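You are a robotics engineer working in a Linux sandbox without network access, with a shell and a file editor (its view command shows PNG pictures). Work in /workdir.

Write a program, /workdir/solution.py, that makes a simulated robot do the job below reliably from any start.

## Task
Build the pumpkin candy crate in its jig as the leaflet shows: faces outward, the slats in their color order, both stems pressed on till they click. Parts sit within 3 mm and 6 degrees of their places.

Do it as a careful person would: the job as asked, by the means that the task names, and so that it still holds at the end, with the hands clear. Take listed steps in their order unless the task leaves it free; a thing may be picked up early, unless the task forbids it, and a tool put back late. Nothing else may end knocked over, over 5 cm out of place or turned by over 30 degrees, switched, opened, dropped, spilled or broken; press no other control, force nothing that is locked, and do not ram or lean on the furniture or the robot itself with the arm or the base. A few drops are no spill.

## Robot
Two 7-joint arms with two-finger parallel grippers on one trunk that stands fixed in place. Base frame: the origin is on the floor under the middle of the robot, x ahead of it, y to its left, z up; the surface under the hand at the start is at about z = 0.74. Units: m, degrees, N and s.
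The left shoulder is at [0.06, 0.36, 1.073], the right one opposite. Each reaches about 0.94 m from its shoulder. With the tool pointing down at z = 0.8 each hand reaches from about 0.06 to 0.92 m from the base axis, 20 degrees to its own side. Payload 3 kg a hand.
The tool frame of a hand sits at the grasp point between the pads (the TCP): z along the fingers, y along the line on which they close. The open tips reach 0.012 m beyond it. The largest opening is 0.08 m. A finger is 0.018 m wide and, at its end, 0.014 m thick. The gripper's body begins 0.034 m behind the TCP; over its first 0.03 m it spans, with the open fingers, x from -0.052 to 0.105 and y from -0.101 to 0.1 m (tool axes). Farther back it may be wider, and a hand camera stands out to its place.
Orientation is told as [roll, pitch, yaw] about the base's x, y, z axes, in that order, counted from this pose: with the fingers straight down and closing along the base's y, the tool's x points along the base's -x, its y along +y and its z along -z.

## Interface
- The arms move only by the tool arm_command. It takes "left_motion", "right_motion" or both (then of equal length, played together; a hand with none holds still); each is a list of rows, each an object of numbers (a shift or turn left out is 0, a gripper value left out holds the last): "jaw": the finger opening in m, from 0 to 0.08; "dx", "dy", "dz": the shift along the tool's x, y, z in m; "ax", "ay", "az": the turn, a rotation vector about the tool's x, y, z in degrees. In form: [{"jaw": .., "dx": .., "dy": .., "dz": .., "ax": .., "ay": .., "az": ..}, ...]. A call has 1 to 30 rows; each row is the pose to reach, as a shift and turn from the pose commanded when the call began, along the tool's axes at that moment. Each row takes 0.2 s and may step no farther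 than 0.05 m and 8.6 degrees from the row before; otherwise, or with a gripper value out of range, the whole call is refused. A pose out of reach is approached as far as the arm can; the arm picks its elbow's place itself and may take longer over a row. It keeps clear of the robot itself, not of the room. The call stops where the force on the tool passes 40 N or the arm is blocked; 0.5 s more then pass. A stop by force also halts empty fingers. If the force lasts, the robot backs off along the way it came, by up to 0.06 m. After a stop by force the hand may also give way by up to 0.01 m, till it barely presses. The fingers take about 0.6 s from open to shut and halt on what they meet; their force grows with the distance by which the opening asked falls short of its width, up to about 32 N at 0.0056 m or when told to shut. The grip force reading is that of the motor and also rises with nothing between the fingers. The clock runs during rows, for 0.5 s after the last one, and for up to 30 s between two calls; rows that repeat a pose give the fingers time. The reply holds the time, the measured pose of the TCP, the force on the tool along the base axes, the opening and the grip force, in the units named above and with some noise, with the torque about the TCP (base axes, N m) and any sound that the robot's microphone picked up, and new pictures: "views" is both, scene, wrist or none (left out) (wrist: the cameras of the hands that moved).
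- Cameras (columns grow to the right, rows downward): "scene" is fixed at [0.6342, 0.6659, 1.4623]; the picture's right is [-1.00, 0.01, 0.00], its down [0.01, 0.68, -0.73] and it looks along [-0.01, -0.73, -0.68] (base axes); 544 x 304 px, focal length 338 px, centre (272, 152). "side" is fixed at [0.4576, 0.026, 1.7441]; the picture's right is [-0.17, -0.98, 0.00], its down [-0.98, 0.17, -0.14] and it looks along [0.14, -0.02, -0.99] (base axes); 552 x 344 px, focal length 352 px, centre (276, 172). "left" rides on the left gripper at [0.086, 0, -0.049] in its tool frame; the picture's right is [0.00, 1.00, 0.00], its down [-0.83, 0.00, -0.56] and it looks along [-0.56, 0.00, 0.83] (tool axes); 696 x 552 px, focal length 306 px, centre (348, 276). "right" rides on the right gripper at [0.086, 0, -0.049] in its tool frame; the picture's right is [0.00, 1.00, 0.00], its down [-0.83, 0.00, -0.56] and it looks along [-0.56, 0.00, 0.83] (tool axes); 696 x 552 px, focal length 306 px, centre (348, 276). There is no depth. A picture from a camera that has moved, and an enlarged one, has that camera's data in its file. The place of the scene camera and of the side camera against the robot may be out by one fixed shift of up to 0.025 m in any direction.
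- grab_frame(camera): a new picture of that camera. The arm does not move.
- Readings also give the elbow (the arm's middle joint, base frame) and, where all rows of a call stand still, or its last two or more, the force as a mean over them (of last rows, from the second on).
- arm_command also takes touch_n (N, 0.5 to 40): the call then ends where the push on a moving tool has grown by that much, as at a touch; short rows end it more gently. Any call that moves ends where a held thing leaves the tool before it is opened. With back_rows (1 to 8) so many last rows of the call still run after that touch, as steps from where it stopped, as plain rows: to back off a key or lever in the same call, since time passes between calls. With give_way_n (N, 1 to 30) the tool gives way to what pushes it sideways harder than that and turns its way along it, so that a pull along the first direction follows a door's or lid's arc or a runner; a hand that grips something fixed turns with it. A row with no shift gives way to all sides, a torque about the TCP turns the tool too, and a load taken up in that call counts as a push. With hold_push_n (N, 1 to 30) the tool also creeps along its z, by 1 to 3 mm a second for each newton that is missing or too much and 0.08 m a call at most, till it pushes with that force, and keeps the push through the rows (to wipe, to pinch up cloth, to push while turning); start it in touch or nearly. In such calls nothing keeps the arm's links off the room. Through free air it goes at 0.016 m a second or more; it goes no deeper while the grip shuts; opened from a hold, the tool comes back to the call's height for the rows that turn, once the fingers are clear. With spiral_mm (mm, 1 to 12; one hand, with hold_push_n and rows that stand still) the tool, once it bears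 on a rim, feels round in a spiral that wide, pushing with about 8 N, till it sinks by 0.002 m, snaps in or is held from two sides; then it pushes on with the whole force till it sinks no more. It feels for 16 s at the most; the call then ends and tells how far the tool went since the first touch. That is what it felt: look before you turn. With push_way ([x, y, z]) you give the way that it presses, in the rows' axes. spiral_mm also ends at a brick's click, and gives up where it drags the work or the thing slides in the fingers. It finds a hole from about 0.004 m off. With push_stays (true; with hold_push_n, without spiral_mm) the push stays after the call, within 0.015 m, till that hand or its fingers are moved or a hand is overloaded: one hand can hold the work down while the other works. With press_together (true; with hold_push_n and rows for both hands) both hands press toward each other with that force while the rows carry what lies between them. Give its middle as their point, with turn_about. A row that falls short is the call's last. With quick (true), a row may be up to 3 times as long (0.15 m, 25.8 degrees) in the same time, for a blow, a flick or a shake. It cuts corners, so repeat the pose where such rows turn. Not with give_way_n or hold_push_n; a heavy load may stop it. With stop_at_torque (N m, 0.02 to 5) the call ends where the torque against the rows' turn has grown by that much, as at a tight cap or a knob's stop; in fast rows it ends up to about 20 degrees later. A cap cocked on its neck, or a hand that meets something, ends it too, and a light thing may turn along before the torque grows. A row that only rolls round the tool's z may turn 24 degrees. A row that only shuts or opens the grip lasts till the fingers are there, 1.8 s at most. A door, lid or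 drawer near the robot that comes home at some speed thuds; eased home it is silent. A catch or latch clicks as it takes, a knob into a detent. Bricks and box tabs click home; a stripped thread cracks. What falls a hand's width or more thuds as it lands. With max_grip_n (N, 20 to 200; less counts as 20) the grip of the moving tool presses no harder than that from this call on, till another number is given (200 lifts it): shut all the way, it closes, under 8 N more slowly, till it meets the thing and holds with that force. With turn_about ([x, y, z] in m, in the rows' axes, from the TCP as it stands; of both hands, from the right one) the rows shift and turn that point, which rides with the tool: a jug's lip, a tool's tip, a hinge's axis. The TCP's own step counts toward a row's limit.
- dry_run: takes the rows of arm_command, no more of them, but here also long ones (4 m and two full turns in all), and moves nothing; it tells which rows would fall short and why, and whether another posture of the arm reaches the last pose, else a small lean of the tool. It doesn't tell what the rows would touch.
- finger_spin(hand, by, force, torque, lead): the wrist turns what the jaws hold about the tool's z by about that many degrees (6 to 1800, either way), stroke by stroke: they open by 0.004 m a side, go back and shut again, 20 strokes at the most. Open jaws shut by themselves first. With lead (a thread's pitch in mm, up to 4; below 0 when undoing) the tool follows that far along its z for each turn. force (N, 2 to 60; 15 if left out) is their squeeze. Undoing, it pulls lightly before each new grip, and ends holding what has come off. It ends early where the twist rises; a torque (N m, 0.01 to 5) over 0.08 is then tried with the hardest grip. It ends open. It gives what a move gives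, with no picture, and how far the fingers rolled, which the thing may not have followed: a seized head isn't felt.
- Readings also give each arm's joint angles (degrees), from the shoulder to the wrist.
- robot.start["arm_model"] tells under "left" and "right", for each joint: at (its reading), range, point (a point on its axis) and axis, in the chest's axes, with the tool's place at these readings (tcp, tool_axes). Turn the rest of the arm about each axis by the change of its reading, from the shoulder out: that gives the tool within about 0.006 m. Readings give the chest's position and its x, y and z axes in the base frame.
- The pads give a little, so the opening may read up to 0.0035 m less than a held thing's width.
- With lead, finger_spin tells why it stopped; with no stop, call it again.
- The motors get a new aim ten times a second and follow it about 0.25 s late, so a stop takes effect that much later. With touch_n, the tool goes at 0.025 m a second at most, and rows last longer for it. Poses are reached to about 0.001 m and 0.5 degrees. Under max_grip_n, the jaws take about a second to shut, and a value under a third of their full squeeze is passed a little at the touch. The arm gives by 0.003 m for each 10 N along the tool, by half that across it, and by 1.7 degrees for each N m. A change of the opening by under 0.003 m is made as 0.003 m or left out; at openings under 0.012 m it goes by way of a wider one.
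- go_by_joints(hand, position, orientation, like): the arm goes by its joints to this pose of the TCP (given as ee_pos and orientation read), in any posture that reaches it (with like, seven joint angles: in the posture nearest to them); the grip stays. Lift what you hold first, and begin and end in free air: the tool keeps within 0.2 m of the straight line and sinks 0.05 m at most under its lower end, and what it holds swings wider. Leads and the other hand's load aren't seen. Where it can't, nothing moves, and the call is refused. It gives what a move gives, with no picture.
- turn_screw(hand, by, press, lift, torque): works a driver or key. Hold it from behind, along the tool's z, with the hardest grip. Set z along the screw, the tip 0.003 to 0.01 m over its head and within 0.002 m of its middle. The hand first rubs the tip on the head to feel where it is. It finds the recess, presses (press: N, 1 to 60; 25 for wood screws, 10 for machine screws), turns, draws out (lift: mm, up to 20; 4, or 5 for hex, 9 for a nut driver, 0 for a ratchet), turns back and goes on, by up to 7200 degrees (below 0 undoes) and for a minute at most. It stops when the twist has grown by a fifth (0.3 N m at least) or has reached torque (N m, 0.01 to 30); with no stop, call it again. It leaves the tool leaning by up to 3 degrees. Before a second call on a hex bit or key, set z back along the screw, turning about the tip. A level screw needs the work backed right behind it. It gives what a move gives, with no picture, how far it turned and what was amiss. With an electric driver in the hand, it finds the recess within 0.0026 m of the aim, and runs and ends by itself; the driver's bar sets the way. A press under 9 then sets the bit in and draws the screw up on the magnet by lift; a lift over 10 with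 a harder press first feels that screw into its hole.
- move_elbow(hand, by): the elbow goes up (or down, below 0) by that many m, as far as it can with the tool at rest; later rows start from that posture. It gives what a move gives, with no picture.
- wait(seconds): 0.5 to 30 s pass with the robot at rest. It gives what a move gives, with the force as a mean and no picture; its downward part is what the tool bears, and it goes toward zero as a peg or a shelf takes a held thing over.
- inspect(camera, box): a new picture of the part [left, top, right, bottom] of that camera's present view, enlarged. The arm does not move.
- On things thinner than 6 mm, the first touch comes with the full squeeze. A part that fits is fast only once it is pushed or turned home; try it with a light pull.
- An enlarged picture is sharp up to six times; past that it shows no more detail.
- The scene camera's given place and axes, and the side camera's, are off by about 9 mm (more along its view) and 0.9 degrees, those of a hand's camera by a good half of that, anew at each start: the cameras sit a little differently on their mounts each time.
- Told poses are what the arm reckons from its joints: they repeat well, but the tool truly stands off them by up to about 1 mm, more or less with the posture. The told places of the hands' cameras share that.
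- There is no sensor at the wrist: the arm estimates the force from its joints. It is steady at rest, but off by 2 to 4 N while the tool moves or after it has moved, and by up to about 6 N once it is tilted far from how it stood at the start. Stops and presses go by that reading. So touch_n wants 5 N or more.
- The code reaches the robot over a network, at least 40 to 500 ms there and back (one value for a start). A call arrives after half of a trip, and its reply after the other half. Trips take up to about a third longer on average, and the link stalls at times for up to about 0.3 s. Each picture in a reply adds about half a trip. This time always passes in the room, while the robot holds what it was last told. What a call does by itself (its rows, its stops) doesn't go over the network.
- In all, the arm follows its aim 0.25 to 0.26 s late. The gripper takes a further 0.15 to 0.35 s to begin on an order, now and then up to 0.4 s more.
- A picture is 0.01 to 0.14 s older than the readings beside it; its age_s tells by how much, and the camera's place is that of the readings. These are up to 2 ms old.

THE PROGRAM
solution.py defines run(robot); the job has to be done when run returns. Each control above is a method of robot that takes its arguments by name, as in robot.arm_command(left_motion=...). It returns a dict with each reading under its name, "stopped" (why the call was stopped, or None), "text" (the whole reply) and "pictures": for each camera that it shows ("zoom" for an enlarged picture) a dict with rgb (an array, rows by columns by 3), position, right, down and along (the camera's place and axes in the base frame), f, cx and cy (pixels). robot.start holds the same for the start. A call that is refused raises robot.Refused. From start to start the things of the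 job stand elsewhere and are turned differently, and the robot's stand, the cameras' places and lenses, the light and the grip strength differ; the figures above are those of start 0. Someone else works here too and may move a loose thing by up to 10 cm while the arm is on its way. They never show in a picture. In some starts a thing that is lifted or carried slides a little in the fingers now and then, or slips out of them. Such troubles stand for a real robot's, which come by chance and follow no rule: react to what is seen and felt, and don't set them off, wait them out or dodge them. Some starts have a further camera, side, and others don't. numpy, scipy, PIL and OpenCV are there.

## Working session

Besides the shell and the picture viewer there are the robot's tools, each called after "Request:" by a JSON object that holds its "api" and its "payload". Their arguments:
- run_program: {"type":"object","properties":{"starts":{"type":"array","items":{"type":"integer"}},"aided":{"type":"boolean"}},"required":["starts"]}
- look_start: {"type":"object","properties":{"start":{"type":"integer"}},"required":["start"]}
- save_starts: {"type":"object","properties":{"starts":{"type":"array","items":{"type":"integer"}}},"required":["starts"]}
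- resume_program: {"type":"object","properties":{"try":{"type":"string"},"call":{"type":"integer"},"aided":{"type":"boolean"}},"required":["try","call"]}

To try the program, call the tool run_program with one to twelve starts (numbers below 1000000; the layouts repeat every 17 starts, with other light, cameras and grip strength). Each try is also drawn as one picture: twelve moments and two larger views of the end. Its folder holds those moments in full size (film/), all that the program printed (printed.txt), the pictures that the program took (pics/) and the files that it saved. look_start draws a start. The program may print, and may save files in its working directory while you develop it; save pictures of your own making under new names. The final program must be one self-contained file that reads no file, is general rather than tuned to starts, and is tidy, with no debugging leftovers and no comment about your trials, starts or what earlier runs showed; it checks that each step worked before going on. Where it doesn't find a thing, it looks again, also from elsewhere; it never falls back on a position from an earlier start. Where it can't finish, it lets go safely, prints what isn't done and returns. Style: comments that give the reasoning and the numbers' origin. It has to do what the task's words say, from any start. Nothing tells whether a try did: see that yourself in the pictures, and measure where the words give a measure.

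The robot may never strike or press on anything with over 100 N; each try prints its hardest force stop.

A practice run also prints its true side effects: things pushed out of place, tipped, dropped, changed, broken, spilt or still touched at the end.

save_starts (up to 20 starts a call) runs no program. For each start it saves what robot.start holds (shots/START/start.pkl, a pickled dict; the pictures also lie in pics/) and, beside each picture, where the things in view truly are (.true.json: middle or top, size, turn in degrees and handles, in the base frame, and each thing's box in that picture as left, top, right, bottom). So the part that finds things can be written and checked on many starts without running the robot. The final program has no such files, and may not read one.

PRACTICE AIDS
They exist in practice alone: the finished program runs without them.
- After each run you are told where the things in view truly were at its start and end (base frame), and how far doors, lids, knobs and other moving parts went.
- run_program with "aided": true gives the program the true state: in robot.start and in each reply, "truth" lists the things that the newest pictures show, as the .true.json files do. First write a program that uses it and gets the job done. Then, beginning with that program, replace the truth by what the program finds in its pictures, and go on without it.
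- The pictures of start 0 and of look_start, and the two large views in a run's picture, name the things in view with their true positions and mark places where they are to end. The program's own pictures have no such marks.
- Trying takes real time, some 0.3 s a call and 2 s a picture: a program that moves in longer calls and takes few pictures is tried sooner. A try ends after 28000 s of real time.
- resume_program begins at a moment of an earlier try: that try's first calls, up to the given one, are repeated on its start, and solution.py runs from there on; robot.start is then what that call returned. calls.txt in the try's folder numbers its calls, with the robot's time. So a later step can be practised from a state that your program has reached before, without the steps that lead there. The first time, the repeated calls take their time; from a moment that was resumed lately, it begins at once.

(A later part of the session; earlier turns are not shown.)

```bash
cd /workdir && cat src/f_job.py; cat dev/dbg.py
```

```text
# ---------------------------------------------------------------- the job

ARM_PLAY = (0.8, 0.8, 0.8, 0.1, 0.1, 0.1)  # the tool stands up to 1 mm off its told pose
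MOUNT_PLAY = (3, 3, 6, 0.5, 0.5, 0.5)  # a hand camera's given place is off most along its view
GRIP_PLAY = (2.5, 0.4, 2.5, 0.5, 3, 0.5)  # a held part can slide and pivot between the pads, but hardly across them
SEAT_PLAY = (0.5, 0.5, 0.2, 0.2, 0.2, 0.5)  # the joints of the kit have about 0.5 mm to either side
SEEN, FOUND, SURE = 0.2, 0.27, 0.5  # levels of support
# Free spots before the jig for a stem, which is best laid with its top toward the robot.
LAY_BYS = [Seat(lambda T=pose(-110, y, BOARD_Z, yaw=yaw) @ pose(10) @ LYING: T, 15, 0, cost=abs(yaw) / 5, turns=[pose()])
           for y, yaw in product((-80, 80), range(-90, 91, 30))]


class Job:
    def __init__(self, robot):
        self.robot = robot
        self.stand = Body(np.eye(4))
        self.arms = self.left, self.right = [Arm(robot, side, self.stand) for side in ('left', 'right')]
        self.floor, self.board, self.rack, self.rests = (Body(np.eye(4), s) for s in (FLOOR, BOARD, RACK, RESTS))
        self.fixtures = [self.floor, self.board, self.rack, self.rests] + [Body(np.eye(4), s) for s in (CLEATS, RAILS, TABLE)]
        # The board's slots fix where the parts wait; each one is looked at before it is taken.
        self.ends = [Part('end', pose(15, y, -2)) for y in (-190, -275)]
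        self.dividers = [Part('divider', pose(-145, y, -2)) for y in (-190, -275)]
        self.slats = [Part('slat', pose(-175 + 42 * i, 235, -4, yaw=90)) for i in range(6)]
        self.dowel = Part('dowel', pose(-156, 0, -4, yaw=90))
        self.stems = [Part('stem', None) for _ in range(2)]
        self.parts = self.ends + self.dividers + self.slats + [self.dowel] + self.stems
        self.placed = []

    def other(self, arm):
        return self.right if arm is self.left else self.left

    def scene(self, *without):
        return self.fixtures + [part for part in self.parts if not part.lost and part not in without]

    def obstacles(self, arm):
        return self.scene(arm.load) + self.other(arm).hand()

    def travel(self, arm, goal, jaw=None):
        arm.tool.T = np.eye(4)
        arm.travel(goal, self.obstacles(arm), jaw)

    def park(self, *arms):
        for arm in arms:
            post = aimed((-50, 40 * arm.sign, 0), -60 * arm.sign, 45, 600)
            if apart(arm.tool.world, post)[0] > 10:
                self.travel(arm, post)

    # ------------------------------------------------------------ looking

    def picture(self, arm, points):
        arm.tool.T = np.eye(4)
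        return arm.picture(points, arm.hand()[:3] + self.other(arm).hand())

    def watch(self, arm, target, stations, screens=()):
        """Takes the camera to the first (heading, slope, distance) from which the target is in plain view."""
        hands = self.other(arm).hand()
        for heading, slope, distance in stations:
            T = aimed(target, heading, slope, distance)
            eye, moving = put(T, MOUNT[:3, 3]), hand(Body(T), arm.opening)
            hidden = any(body.meets(eye, [target], 10)[0] < 1 for body in hands[2:]) or any(
                body.meets(eye, [target])[0] < 1 for body in screens)
            if (arm.slack(T) > 10 and not hidden and clearance(moving, hands, 60) >= 60
                    and clearance(moving, self.scene()) >= 30 and arm.reaches(T)):
                self.travel(arm, T)
                return True
        return False

    def find_kit(self):
        """Finds the board anywhere in view by its colours: dark floor and slats, orange ends, pale wood."""
        swatches = [((95, 65, 50), product(range(-50, 51, 20), range(-95, 96, 19), [0])),
                    ((235, 190, 125), product((-125, -105, -85, 85, 100), range(-140, 141, 20), [BOARD_Z])),
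                    ((200, 85, 20), product(range(-35, 66, 25), (-190, -275), (50, 75, 100))),
                    ((65, 65, 55), product(range(-175, 36, 42), range(175, 296, 30), [3]))]
        X, expected = map(np.array, zip(*[(p, np.log(np.add(c, 25))) for c, points in swatches for p in points]))
        expected -= expected.mean(0)
        for x, y in ((-250, 220), (-330, 330)):
            for arm in self.arms:
                arm.move(pose(x, y * arm.sign, 300) @ DOWN, step=40)
            views = [self.picture(arm, box(2000, 2000, 0)) for arm in self.arms]

            def match(poses):
                total = 0
                for view in views:
                    uv = view.pixels(spread(poses, X))
                    inside = view.within(uv)[..., None]
                    seen = sample(cv2.GaussianBlur(view.image, (0, 0), 1.5), uv) * inside
                    seen -= seen.sum(1, keepdims=True) / inside.sum(1, keepdims=True).clip(1) * inside
                    total = total + (seen * expected).sum((1, 2)) / np.sqrt((seen ** 2).sum((1, 2)) + 5)
                return total

            guesses = nudge(RNG.uniform(-1, 1, (20000, 6)) * [200, 350, 0, 0, 0, 180])
            self.stand.T = inv(hunt(match, guesses, np.array([15, 15, 0, 0, 0, 6]), 7))
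            free = {self.stand: (6, 6, 1, 0, 0, 1), **{arm.mount: MOUNT_PLAY for arm in self.arms}}
            fit(list(product(views, self.landmarks())), free, self.scene(), (16, 8, 0))
            if support(views, self.floor, self.scene()) > 0.3:
                return views
            self.stand.T = np.eye(4)
        raise Trouble('the kit is nowhere in view')

    def landmarks(self):
        """What stands still and has clear edges."""
        return [self.floor, self.board, self.rack] + [
            part for part in self.parts if part.parent is None and not part.lost and part.kind.name != 'stem']

    def survey(self):
        """Wide pictures of the board and the table round it, from all sides."""
        views = []
        for arm in self.arms:
            s = arm.sign
            self.park(self.other(arm))
            for target, heading, slope in (((-60, 130 * s, 0), 0, 56), ((-30, 330 * s, 0), -20 * s, 70), ((-60, 200 * s, 0), -75 * s, 45),
                                           ((-60, 60 * s, 0), -25 * s, 35), ((-80, 60 * s, 0), 50 * s, 56)):
                if self.watch(arm, target, [(heading, slope, d) for d in (300, 350, 400)]):
                    views.append(self.picture(arm, box(2000, 2000, 0)))
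        self.park(*self.arms)
        return views

    def calibrate(self):
        """Fits the kit's place and both cameras' mounts to pictures from all round; turned views tell them apart."""
        views = self.find_kit() + self.survey()
        free = {self.stand: (3, 3, 1.5, 0.1, 0.1, 0.5), **{arm.mount: MOUNT_PLAY for arm in self.arms}}
        fit(list(product(views, self.landmarks())), free, self.scene(), (10, 5))
        for end in self.ends:
            self.find_face(end, views)
        free.update({view.tool: np.multiply(ARM_PLAY, 0.5) for view in views})
        fit(list(product(views, self.landmarks())), free, self.scene(), (0, 0))
        return views

    def colours(self, views, body, X):
        """The colours (as logarithms) of these points of the body, wherever they are seen."""
        X = put(body.world, X)
        return np.vstack([sample(view.image, view.pixels(X))[view.sees(X, self.scene(), body)] for view in views])

    def find_face(self, end, views):
        """Turns the end's model so that its +y is the side with the black eyes and mouth."""
        dark = []
        for y in (10, -10):
            red = self.colours(views, end, list(product(range(-38, 39, 2), [y], range(20, 93, 2))))[:, 0]
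            # A face blackens about a quarter of this field, a back none of it; unseen counts as in between.
            dark.append(np.mean(red < np.percentile(red, 70) - 0.6) if len(red) > 700 else 0.08)
        if abs(dark[0] - dark[1]) < 0.03:
            raise Trouble("an end's face cannot be told from its back")
        if dark[1] > dark[0]:
            end.T = end.T @ pose(yaw=180)

    def sort_slats(self, views):
        """Puts the slats in the leaflet's order: black, green, purple. Green less blue tells the three apart."""
        X = list(product(range(-70, 71, 5), (-3, 3), (3, 6, 9)))
        tint = {slat: np.median(self.colours(views, slat, X), axis=0) @ (0, 1, -1) for slat in self.slats}
        purple, black, green = np.reshape(sorted(self.slats, key=tint.get), (3, 2))
        if min(tint[black[0]] - tint[purple[1]], tint[green[0]] - tint[black[1]]) < 0.08:
            raise Trouble('the slats are not two each of three colours')
        self.slats = [*black, *green, *purple]
        for slat, colour in zip(self.slats, np.repeat(['black', 'green', 'purple'], 2)):
            slat.call(colour + ' slat')

    def frame(self, arm, points):
        """A picture of the points and what is round them, with the tool's true place fitted to the landmarks."""
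        view = self.picture(arm, np.vstack([points + corner for corner in box(50, 50, 30)]))
        try:
            fit(list(product([view], self.landmarks())), {view.tool: ARM_PLAY}, self.scene(), (3,))
        except Trouble:
            pass  # with no landmark in view, the told pose has to do
        return view

    def settle(self, part, views, play):
        """Fits the part to the views, looking farther afield only while the fit is poor. Gives its support."""
        scene, holder, fits = self.scene(), part.parent, []
        pivot = Body(np.eye(4), parent=holder) if holder else Body(part.world)
        part.ride_on(pivot)
        start, reach = pivot.T, max(play[:3])
        for scale, spans in ((1, (0, 0)), (1, (3 * reach, reach)), (3, (8 * reach, 3 * reach, reach))):
            pivot.T = start
            fit(list(product(views, [part])), {pivot: np.multiply(play, scale)}, scene, spans)
            fits.append((support(views, part, scene) - 0.02 * len(fits), pivot.T))
            if len(fits) > 1 and max(fit[0] for fit in fits) > SURE:
                break
        pivot.T = max(fits, key=lambda fit: fit[0])[1]
        free = {pivot: np.multiply(play, 0.5), **{view.tool: ARM_PLAY for view in views}}
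        free.update({end: SEAT_PLAY for end in self.ends if end in self.placed and end is not part})
        fit(list(product(views, [body for body in self.landmarks() if body is not part] + [part])), free, scene, (0, 0))
        part.ride_on(holder)
        return support(views, part, scene)

    def measure(self, part, arms, play):
        """Looks at the part where it should be. Tells whether it is there."""
        points = put(part.world, part.shape.corners)
        return self.settle(part, [self.frame(arm, points) for arm in arms], play) > SEEN

    def close_ups(self, target, size):
        """Up to three pictures of a spot, from well apart."""
        views = []
        for arm in sorted(self.arms, key=lambda arm: -arm.sign * target[1]):
            self.park(self.other(arm))
            for heading in np.multiply(arm.sign, (0, -70, 70, -130)):
                stations = [(heading + turn, slope, distance + size) for slope in (60, 75, 45)
                            for distance in (150, 230) for turn in (0, -20, 20)]
                if len(views) < 3 and self.watch(arm, target, stations, self.scene()):
                    views.append(self.frame(arm, target + box(size, size, 0)))
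            if len(views) == 3:
                break
        return views

    def spots(self, part, views):
        """Places to look for the part: where it was last, then where wide pictures show its tint."""
        if part.T is not None:
            yield put(part.world, part.middle)
        views, tried = views or self.survey(), []

        def allowed(X):
            fresh = [np.linalg.norm(X - spot, axis=1) > 25 for spot in tried]
            return (np.abs(X - (0, 0, 60)) < (330, 450, 90)).all(1) & np.all(fresh, axis=0)

        for _ in range(3):
            tried.append(put(track_down(part, views, self.scene(), allowed), part.middle))
            yield tried[-1]

    def find(self, part, views=None):
        """Finds a part that may lie anywhere and anyhow: by its tint from afar, then by its edges from near."""
        size = np.ptp(part.shape.corners, axis=0).max() + 30
        for spot in self.spots(part, views):
            near = self.close_ups(spot, size)
            for _ in range(2 * bool(near)):
                part.T = track_down(part, near, self.scene(), lambda X: np.linalg.norm(X - spot, axis=1) < size)
                part.lost = False
                if self.settle(part, near, LOOSE_PLAY) > FOUND:
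                    return part.level()
                part.T, part.lost = None, True
        raise Trouble('it is nowhere to be seen')

    # ------------------------------------------------------------ moving a part

    def grasp(self, part, arm, grip):
        """Looks at the part once more from 60 mm off, and closes the fingers on it."""
        self.travel(arm, backed(part.world @ grip.T, 60), grip.width + 2 * FINGER_GAP)
        if not self.measure(part, [arm], part.play):
            part.lost = True
            raise Trouble('it is not where it was')
        goal = part.world @ grip.T
        arm.move(backed(goal, 45))
        met = arm.move(goal, step=5, touch=12)
        if not met:
            arm.set_jaws(0)
        if met or abs(arm.opening - grip.width) > 4:
            self.let_go(arm, grip.width, 60)
            part.failed.append(goal)
            part.lost = True
            raise Trouble('the fingers did not close on it')
        part.T, part.parent, part.play, arm.load = inv(grip.T), arm.tool, LOOSE_PLAY, part

    def pick(self, part, plan):
        self.grasp(part, plan.arm, plan.grip)
        plan.arm.move(raised(plan.arm.tool.world, 25), step=6)

    def let_go(self, arm, width, distance):
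        arm.unload()
        arm.set_jaws(width + 2 * FINGER_GAP)
        arm.move(backed(arm.tool.world, distance), step=10)

    def measure_held(self, part):
        if not self.measure(part, self.arms, GRIP_PLAY):
            raise Trouble('it is not seen in the fingers')

    def line_up(self, part, plan, height):
        """Brings the part over its seat, till the cameras find it within the joint's play of 0.4 mm."""
        for tolerance in (0.4, 0.5, 0.6, 0.7, 0.8, 1.0):
            plan.arm.move(plan.goal(height) @ inv(part.T), step=6, touch=12)
            self.measure_held(part)
            miss = part.miss(plan.goal(height))
            if np.abs(miss[:, :2].mean(0)).max() < tolerance and np.abs(miss).max() < tolerance + 0.8:
                return
        raise Trouble('it will not line up')

    def lower(self, part, plan, height):
        """Moves the part straight up or down to so far above its seat, and tells whether it got there."""
        arm = plan.arm
        arm.move(raised(arm.tool.world, plan.goal(height)[2, 3] - part.world[2, 3]), step=4, touch=12)
        self.measure_held(part)
        return part.sits(plan.goal(max(height, 0)))

    def insert(self, part, plan):
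        arm, seat, watcher = plan.arm, plan.seat, self.other(plan.arm)
        self.travel(arm, plan.goal(seat.clear + 15) @ inv(part.T))
        target = put(plan.goal(seat.entry), part.shape.corners.mean(0))
        self.watch(watcher, target, [(-watcher.sign * heading, slope, distance) for distance in (320, 390)
                                     for slope in (35, 45) for heading in (50, 35, 65, 20, 80)])
        self.measure_held(part)
        if seat.clear > seat.entry:
            self.line_up(part, plan, seat.clear + 4)
        for _ in range(4):
            self.line_up(part, plan, seat.entry + 3)
            # A long way down is begun with a short one: a part that has caught on a rim shows by lagging behind.
            if (seat.entry < 25 or self.lower(part, plan, seat.entry - 9)) and self.lower(part, plan, plan.drop or -1):
                return
            self.lower(part, plan, seat.entry + 10)
        raise Trouble('it will not go in')

    def shift(self, part, plan):
        """Carries out a plan, and checks that the part stays where it was put."""
        arm = plan.arm
        if not arm.load:
            self.pick(part, plan)
        self.insert(part, plan)
        self.let_go(arm, plan.grip.width, min(plan.seat.clear + 30, 90))
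        part.T = plan.goal()
        part.lost = not self.measure(part, self.arms, (0.7, 0.5, 2, 0.7, 1, 0.4))
        self.park(self.other(arm), arm)

    def lay_aside(self, stem):
        """Moves the stem to where any hand can take it as it needs to, if one can get at it now. Tells whether so."""
        plan = Planner(stem, self.scene(stem)).fetch(self.arms, LAY_BYS)
        if plan:
            self.pick(stem, plan)
            self.travel(plan.arm, plan.goal(20) @ plan.grip.T)
            plan.arm.move(plan.goal(0.5) @ plan.grip.T, step=3, touch=8)
            self.let_go(plan.arm, plan.grip.width, 60)
            stem.lost = True  # it may have rolled
            self.find(stem)
            self.park(*self.arms)
        return bool(plan)

    def deliver(self, part, seats):
        """Takes the part to one of the seats, and strikes that one off."""
        for _ in range(6):
            try:
                self.park(*self.arms)
                if part.lost:
                    self.find(part)
                for seat, turn in product(seats, part.kind.turns):
                    if part.sits(seat.where() @ turn):
                        self.placed.append(part)
                        return seats.remove(seat)
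                if plan := Planner(part, self.scene(part)).fetch(self.arms, seats):
                    self.shift(part, plan)
                elif not (part in self.stems and self.lay_aside(part)):
                    break
            except Trouble as trouble:
                print(f'Trouble with the {part.name}: {trouble}.')
                if part.parent:
                    raise
        raise Trouble(f'the {part.name} could not be put in place')

    def free_stems(self):
        """Lays a stem aside, as soon as a hand can get at it, if the finished crate would shut it in."""
        for stem in self.stems:
            if not stem.lost and not Planner(stem, self.fixtures + [Body(np.eye(4), CRATE)]).fetch(self.arms, LAY_BYS):
                self.lay_aside(stem)

    def press(self, stem):
        """Presses the stem on with shut fingertips, harder each time, till it clicks."""
        top, scene = put(stem.world, (0, 0, 28 + 12)), self.scene(stem)
        options = [(strain(arm, T) + 0.01 * arm.lean_and_yaw(T)[2], arm, T) for arm in self.arms
                   for T in [pose(*top, yaw=yaw) @ DOWN for yaw in range(0, 360, 90)]]
        _, arm, T = min(options, key=lambda option: option[0])
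        self.travel(arm, raised(T, 30), 0)
        self.measure(stem, [arm], SEAT_PLAY)
        clicks = arm.clicks
        for push in (18, 27, 35):  # such fits take 5 to about 25 N
            arm.move(raised(T, 2))
            arm.move(raised(T, -26), step=1.5, touch=push)
            arm.move(raised(T, 20))
            if arm.clicks > clicks:
                return
        raise Trouble('a stem did not click')

    def between_ends(self, x, z):
        """The pose of a part that spans the two ends as they really stand, so far from their middles."""
        a, b = sorted((put(end.world, (x * end.world[0, 0], 0, 100)) for end in self.ends), key=lambda p: p[1])
        return pose(*(a + b)[:2] / 2, z, yaw=np.degrees(np.arctan2(*(b - a)[1::-1])))

    def steps(self):
        """The leaflet's steps: the parts of each, and their seats."""
        yield self.ends, [Seat(lambda s=s: pose(0, 82 * s, 0, yaw=90 - 90 * s), 15, 15) for s in (1, -1)]
        for level in range(3):
            z = 13 + 26 * level  # a slat's lower edge meets the grooves' lips at 106
            yield self.slats[2 * level:2 * level + 2], [
                Seat(lambda x=x, z=z: self.between_ends(x, z), 119 - z, 119 - z, (0, 4, 8)) for x in (48, -48)]
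        # A divider has only 2.5 mm to either side as it passes the slats' top edges at 78.
        yield self.dividers, [Seat(lambda y=y: pose(0, y, 0), 93, 15, (6, 8, 10)) for y in (24, -24)]
        yield [self.dowel], [Seat(lambda: self.between_ends(0, 104.5), 13.5, 13.5)]
        yield self.stems, [Seat(lambda end=end: end.world @ STEM_HOLE, 10, 10, (1.5, 3.5)) for end in self.ends]

    def build(self):
        views = self.calibrate()
        self.sort_slats(views)
        for stem in self.stems:
            try:
                self.find(stem, views)
            except Trouble:
                break  # it is looked for again once the rack is empty
        self.park(*self.arms)
        for parts, seats in self.steps():
            for part in parts:
                if part in self.ends:
                    self.free_stems()
                self.weigh(seats, [twin for twin in parts if twin is not part and twin not in self.placed], part)
                self.deliver(part, seats)
                if part in self.stems:
                    self.press(part)
                print(f'The {part.name} is in place.')

    def weigh(self, seats, twins, part):
        """Gives each seat the cost of what taking it leaves for the part's twin."""
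        for seat, other in zip(seats, seats[::-1]):
            seat.cost = 0
            for twin in twins:
                plan = not twin.lost and Planner(twin, self.scene(twin, part)).fetch(self.arms, [replace(other, cost=0)])
                seat.cost = plan.cost if plan else 50


def run(robot):
    job = Job(robot)
    try:
        job.build()
    except (Trouble, robot.Refused) as trouble:
        print('Not finished:', trouble)


# ======== practice only ========
import time, pickle, traceback
_run, _fit, _support = run, fit, support
_n = [0]; _J = [None]; _t0 = time.process_time()
np.set_printoptions(precision=2, suppress=True, linewidth=200)
def _log(*a): print(f'[{time.process_time() - _t0:5.0f}]', *a)
def _draw(view, bodies, scene):
    im = view.rgb.copy()
    for b in bodies:
        X, uv, n, w = view.outline(b, scene)
        for (u, v), k in zip(uv, w):
            cv2.circle(im, (int(u * 16), int(v * 16)), 10, (0, 255, 255) if k == 1 else (255, 0, 255), -1, cv2.LINE_AA, 4)
    return im
def _show(views, body, s):
    _n[0] += 1
    j = _J[0]; scene = j.scene()
    ims = [_draw(v, [body] + [b for b in j.landmarks() if b is not body], scene) for v in views[:4]]
    cv2.imwrite(f'v{_n[0]:03d}.jpg', np.hstack([cv2.resize(i, (696, 552)) for i in ims])[..., ::-1], [1, 88])
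    _dump(f'v{_n[0]:03d}.pkl', views, body, scene)
    _log(f'  v{_n[0]:03d} sup {s:.2f}', getattr(body, 'name', ''), _six(body.world), 'bias', *[offset(np.eye(4), v.tool.T)[:3].round(1) for v in views[:2]])
def _name(b): return next(k for k, v in globals().items() if v is b.shape)
def _dump(path, views, body, scene):
    pickle.dump(dict(views=[dict(jpg=cv2.imencode('.jpg', v.rgb, [1, 97])[1], f=v.f, c=v.centre + .5, tool=v.tool.world, mount=v.mount.T, hands=[(_name(b), b.world) for b in v.hands]) for v in views],
                     scene=[(_name(b), b.world) for b in scene], tints=[b.tint for b in scene], body=scene.index(body) if body in scene else None), open(path, 'wb'))
def _six(T): return np.r_[T[:3, 3], Rotation.from_matrix(T[:3, :3]).as_euler('xyz', degrees=True)].round(1).tolist()
def _wrap(cls, name, after=None, before=None):
    f = getattr(cls, name, None)
    if f is None: return
    def g(self, *a, **k):
        if before: before(self, *a, **k)
        r = f(self, *a, **k)
        if after: after(self, r, *a, **k)
        return r
    setattr(cls, name, g)
def _truth(j, name):
    r = j.robot.grab_frame(camera='scene')
    return [(put(j.stand.T, np.array(t['centre']) * 1000 - AHEAD).round(0).tolist(), t['yaw'], t['tilt']) for t in r.get('truth', []) if name in t['name']]
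_wrap(Job, '__init__', lambda j, r, robot: _J.__setitem__(0, j))
def _cal(j, views):
    _log('kit', _six(pose(*AHEAD) @ inv(j.stand.T)), 'mounts', *[offset(MOUNT, a.mount.T) for a in j.arms], len(views), 'views; ends', [round(e.T[0, 0]) for e in j.ends])
    for k in range(0, len(views), 4): _show(views[k:k + 4], j.floor, support(views[k:k + 4], j.floor, j.scene()))
_wrap(Job, 'calibrate', _cal)
_wrap(Job, 'sort_slats', lambda j, r, v: _log('slats', [int(s.T[0, 3]) for s in j.slats]))
_wrap(Job, 'settle', lambda j, r, part, views, play: _show(views, part, r))
_P = [None]
def _plan(j, part, p):
    _P[0] = p
    g = p.goal(p.drop) @ p.grip.T
    _log(f'call {_calls[0]} PLAN', part.name, p.arm.side, 'cost', round(p.cost - p.seat.cost, 1), 'drop', p.drop, 'grip', _six(p.grip.T @ DOWN), 'from', _six(part.world @ p.grip.T @ DOWN), 'to', _six(g @ DOWN), 'slack', round(p.arm.slack(part.world @ p.grip.T)), round(p.arm.slack(g)))
_wrap(Job, 'pick', before=_plan)
def _held(j, r, part):
    plan = _P[0]
    _log('    off seat', offset(np.eye(4), pose(*-plan.goal()[:3, 3]) @ part.world @ inv(plan.goal()) @ pose(*plan.goal()[:3, 3])).round(1), 'in hand', offset(np.eye(4), part.T @ plan.grip.T).round(1), 'w', round(plan.arm.opening, 1), 'F', plan.arm.force)
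_wrap(Job, 'measure_held', _held)
_wrap(Job, 'find', before=lambda j, part, *a: _log(f'call {_calls[0]} FIND', part.name), after=lambda j, r, part, *a: _log('  found', _six(part.world), 'axis', part.world[:3, 2]))
_wrap(Job, 'close_ups', lambda j, r, t, size: _log('  close-ups of', t.round(), len(r)))
_wrap(Job, 'press', before=lambda j, part: _log(f'call {_calls[0]} PRESS'))
_wrap(Arm, 'follow', lambda a, r, *x, **k: r and _log('   touch', a.side, a.force))
_calls = [0]
class _Robot:
    def __init__(s, r): s._r = r
    def __getattr__(s, k):
        v = getattr(s._r, k)
        if k in ('arm_command', 'inspect', 'grab_frame', 'dry_run', 'wait', 'go_by_joints', 'move_elbow'):
            def g(**kw):
                _calls[0] += 1
                r = v(**kw)
                if k == 'dry_run':
                    for key in r:
                        if 'fall short' in key: _log('   dry', key[:5], r[key][:170])
                elif r.get('stopped') and 'as was asked' not in r['stopped']: _log('   STOP', r['stopped'][:120])
                if r.get('heard'): _log('   HEARD', r['heard'])
                return r
            return g
        return v
_Tinit = Trouble.__init__
def _tr(self, *a):
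    _Tinit(self, *a); _log(f'call {_calls[0]} TROUBLE', *a)
Trouble.__init__ = _tr
def run(robot):
    import sys, io
    out = sys.stdout; sys.stdout = buf = io.StringIO()
    try:
        _run(_Robot(robot))
    except Exception:
        traceback.print_exc(file=buf)
    finally:
        sys.stdout = out
    text = buf.getvalue(); open('log.txt', 'w').write(text)
    keep = [l for l in text.splitlines() if 'TROUBLE' in l or 'Error' in l or 'Not ' in l or 'STOP' in l]
    print('placed', len(_J[0].placed), 'calls', _calls[0], 'cpu', round(time.process_time() - _t0), '|', ' | '.join(keep)[-400:])
```

```bash
cd /workdir && cat dev/off.py dev/ed.py dev/build.sh dev/brief.sh dev/exp_hand.py; cat /tmp/t3.py /tmp/t9.py /tmp/t5.py; ls runs shots
```

```text
import sys,glob,pickle,time
exec(''.join(open(f).read() for f in sorted(glob.glob('/workdir/src/*.py'))))
np.set_printoptions(precision=2, suppress=True, linewidth=200)
def six(T): return np.r_[T[:3, 3], Rotation.from_matrix(T[:3, :3]).as_euler('xyz', degrees=True)].round(1).tolist()
def load(path):
    d=pickle.load(open(path,'rb')); B=lambda l:[Body(T,globals()[n]) for n,T in l]
    scene=B(d['scene'])
    for b,t in zip(scene,d.get('tints',[])): b.tint=t
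    views=[View(dict(rgb=cv2.imdecode(v['jpg'],1),f=v['f'],cx=v['c'][0],cy=v['c'][1]),Body(v['tool']),Body(v['mount']),B(v['hands'])) for v in d['views']]
    return views,scene[d['body']] if d['body'] is not None else None,scene
def draw(view, bodies, scene, k=1):
    im = cv2.resize(view.rgb,None,fx=k,fy=k,interpolation=cv2.INTER_CUBIC)
    for b in bodies:
        X, uv, n, w = view.outline(b, scene)
        for (u, v), q in zip((uv+.5)*k-.5, w):
            cv2.circle(im, (int(u * 16), int(v * 16)), 10, (0, 255, 255) if q == 1 else (255, 0, 255), -1, cv2.LINE_AA, 4)
    return im
def rect(view,T,xr,yr,ppm=4,grid=10,gain=1.0):
    a=np.arange(xr[0]*ppm,xr[1]*ppm)/ppm; b=np.arange(yr[1]*ppm,yr[0]*ppm,-1)/ppm
    X=np.stack(np.broadcast_arrays(a[None,:],b[:,None],0.),-1)
    im=np.clip(sample(view.rgb.astype(np.float32),view.pixels(X,T))*gain,0,255).astype(np.uint8).copy()
    for g in range(-400,400,grid):
        u=int((g-xr[0])*ppm); v=int((yr[1]-g)*ppm)
        if 0<=u<im.shape[1]: im[::4,u]=(0,255,255); cv2.putText(im,str(g),(u+2,10),0,.35,(255,255,0))
        if 0<=v<im.shape[0]: im[v,::4]=(0,255,255); cv2.putText(im,str(g),(1,v-2),0,.35,(255,255,0))
    return im
def save(im,p='/tmp/a.png'): cv2.imwrite(p,im[...,::-1])
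class Fake:
    def __init__(s,n=0): s.start=pickle.load(open(f'/workdir/shots/{n}/start.pkl','rb'))
    def dry_run(s,**k): return {}
def fakejob(y0=10):
    j=Job(Fake()); j.stand.T=pose(-1,-y0); return j
A='src/a_geometry.py'; B='src/b_model.py'; C='src/c_vision.py'; D='src/d_arm.py'; P='src/e_plan.py'; F='src/f_job.py'; G='dev/dbg.py'
def sub(path, a, b, n=1):
    s=open(path).read(); assert a in s, (path,a); open(path,'w').write(s.replace(a,b,n))
def cut(path, a, b, new):
    s=open(path).read(); i=s.index(a); j=s.index(b,i); open(path,'w').write(s[:i]+new+s[j:])
#!/bin/bash
# build.sh [final]
cd /workdir
if [ "$1" = final ]; then cat src/*.py > solution.py; else cat src/*.py dev/dbg.py > solution.py; fi
python3 -c "import solution" && wc -l solution.py
#!/bin/bash
# brief.sh run_dir : the main events of a log
grep -E "PLAN|FIND|found|close-ups|TROUBLE|STOP|HEARD|PRESS|touch|dry|Error|File|HAND" /workdir/runs/$1/log.txt | cut -c1-${2:-210}

def run(robot):
    j = Job(robot); L, R = j.arms
    # slat along x, giver across the width at +x end or -x end, taker across the thickness
    for name, giver, taker, s in (('Lgives', L, R, 1), ('Rgives', R, L, -1)):
      for e in (1, -1):
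        j.park(L, R)
        M = pose(-170, 0, 130)
        g = M @ pose(60 * e, roll=-45 * s) @ pose(yaw=180 if e > 0 else 0) @ DOWN
        print(name, e, 'giver reach', giver.reaches(g), round(giver.lean_and_yaw(g)[2]), round(giver.slack(g)))
        try:
            j.travel(giver, g, 26)
        except Trouble as t:
            print(t); continue
        out = []
        for sep in (120, 100, 80, 65, 50):
            t = M @ pose((60 - sep) * e, roll=45 * s) @ pose(yaw=0 if e > 0 else 180) @ DOWN
            way = [T for A, B in zip((taker.tool.world, backed(t, 60)), (backed(t, 60), t)) for T in taker.line(A, B, 400, 60)]
            r = robot.dry_run(**taker.rows(taker.tool.world, way))
            out.append((sep, round(clearance(giver.hand(), hand(Body(t), 20))), [str(v)[:90] for k, v in r.items() if 'short' in k]))
        print('  ', round(taker.lean_and_yaw(t)[2]), out)
exec(open('dev/off.py').read())
for y0 in (-90,-40,10,60):
    j=fakejob(y0); j.ends[1].T=j.ends[1].T@pose(yaw=180)
    X=[(-175+42*i) for i in range(6)]
    j.slats=[j.slats[i] for i in (2,5,0,3,1,4)]
    print('y0',y0)
    steps=[(j.ends,[Seat(lambda s=s: pose(0, 82 * s, 0, yaw=90 - 90 * s), 15, 15) for s in (1, -1)])]
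    for level in range(3):
        z=13+26*level
        steps.append((j.slats[2*level:2*level+2],[Seat(lambda x=x,z=z: j.between_ends(x,z),119-z,119-z,(0,4,8)) for x in (48,-48)]))
    steps+=[(j.dividers,[Seat(lambda y=y: pose(0,y,0),93,15,(4,6,8,10)) for y in (24,-24)]),([j.dowel],[Seat(lambda: j.between_ends(0,104.5),13.5,13.5)])]
    for parts,seats in steps:
        t=time.time()
        if len(parts)==2:
            for seat,other in zip(seats,seats[::-1]):
                p=Planner(parts[1],j.scene(*parts)).fetch(j.arms,[replace(other,cost=0)]); seat.cost=p.cost if p else 100
        for part in parts:
            p=Planner(part,j.scene(part)).fetch(j.arms,seats)
            if not p: print('  NONE',part.name); continue
            print('  ',part.name,part.T[:2,3].round(),p.arm.side,'->',p.goal()[:2,3].round(),'cost',round(p.cost-p.seat.cost,1),'drop',p.drop,'grip',six(p.grip.T@DOWN),'slack',round(p.arm.slack(part.world@p.grip.T)),round(p.arm.slack(p.goal()@p.grip.T)),round(time.time()-t))
            part.T=p.goal(); seats.remove(p.seat)
            for s in seats: s.cost=0
exec(open('dev/off.py').read())
cases=[(10,(168,-138,-29),-95),(10,(168,-138,-29),-80),(60,(8,-140,-20),53+180),(10,(-123,-113,-20),3),(60,(-189,124,-20),120+180),(-90,(-100,-80,-20),0),(60,(-100,-80,-20),0),(-90,(-100,80,-20),0),(60,(-100,80,-20),0)]
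for y0,(x,y,z),yaw in cases:
    j=fakejob(y0); st=j.stems[0]; st.lost=False
    st.T=pose(x,y,z,yaw=yaw)@pose(12)@LYING
    def show(tag,p,t):
        print('  ',tag,p and (p.arm.side,round(p.cost,1),round(p.grip.width),'at',six(st.world@p.grip.T@DOWN),'to',p.seat and six(p.goal(p.drop)@p.grip.T@DOWN),p.drop),round(time.time()-t,1))
    print(y0,x,y,st.T[:3,2])
    t=time.time(); show('final any',Planner(st,j.fixtures+[Body(np.eye(4),CRATE)]).fetch(j.arms,LAY_BYS),t)
    j.ends[0].T=pose(0,82)
    t=time.time(); show('aside',Planner(st,j.scene(st)).fetch(j.arms,LAY_BYS),t)
    j.ends[1].T=pose(0,-82,yaw=180); j.dividers[0].T=pose(0,24); j.dividers[1].T=pose(0,-24); j.dowel.T=pose(0,0,104.5,yaw=90)
    for k,s in enumerate(j.slats): s.T=pose(48*(-1)**k,0,13+26*(k//2),yaw=90)
    t=time.time(); show('direct',Planner(st,j.scene(st)).fetch(j.arms,[Seat(lambda e=e:e.world@STEM_HOLE,10,10,(1.5,3.5)) for e in j.ends]),t)
exec(open('dev/off.py').read())
j=fakejob()
for p in ('012_start0/v004','012_start0/v006','012_start4/v004','012_start4/v006','012_start4/v083','012_start0/v008'):
    views,b,scene=load(f'runs/{p}.pkl')
    sc=[x for x in scene if x is not b]
    for r in range(3):
        st=Part('stem',b.T); spot=put(b.T,st.middle); t=time.time()
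        st.T=track_down(st,views,sc,lambda X:np.linalg.norm(X-spot,axis=1)<60)[0]
        a=(put(st.T,st.middle).round(1),st.T[:3,2].copy())
        j.scene=lambda *w:sc+[st]; j.landmarks=lambda:[x for x in sc if x.shape in (FLOOR,BOARD,RACK,END,SLAT,DOWEL,DIVIDER)]
        s=j.settle(st,views,LOOSE_PLAY)
        print(p,*a,'->',put(st.T,st.middle).round(1),st.T[:3,2],round(s,2),round(time.time()-t,1))
runs:
002_start0
003_start1
004_start1
005_start1
005_start2
006_start1
006_start10
006_start11
006_start12
006_start18
006_start3
006_start4
006_start5
006_start6
006_start7
006_start8
006_start9
007_start0
008_start0
009_start0
010_start0
011_start1
011_start10
011_start2
011_start5
012_start0
012_start4
013_start0
013_start1
013_start4
014_start0

shots:
0
1
10
11
12
13
14
15
16
2
3
4
5
6
7
8
9
```

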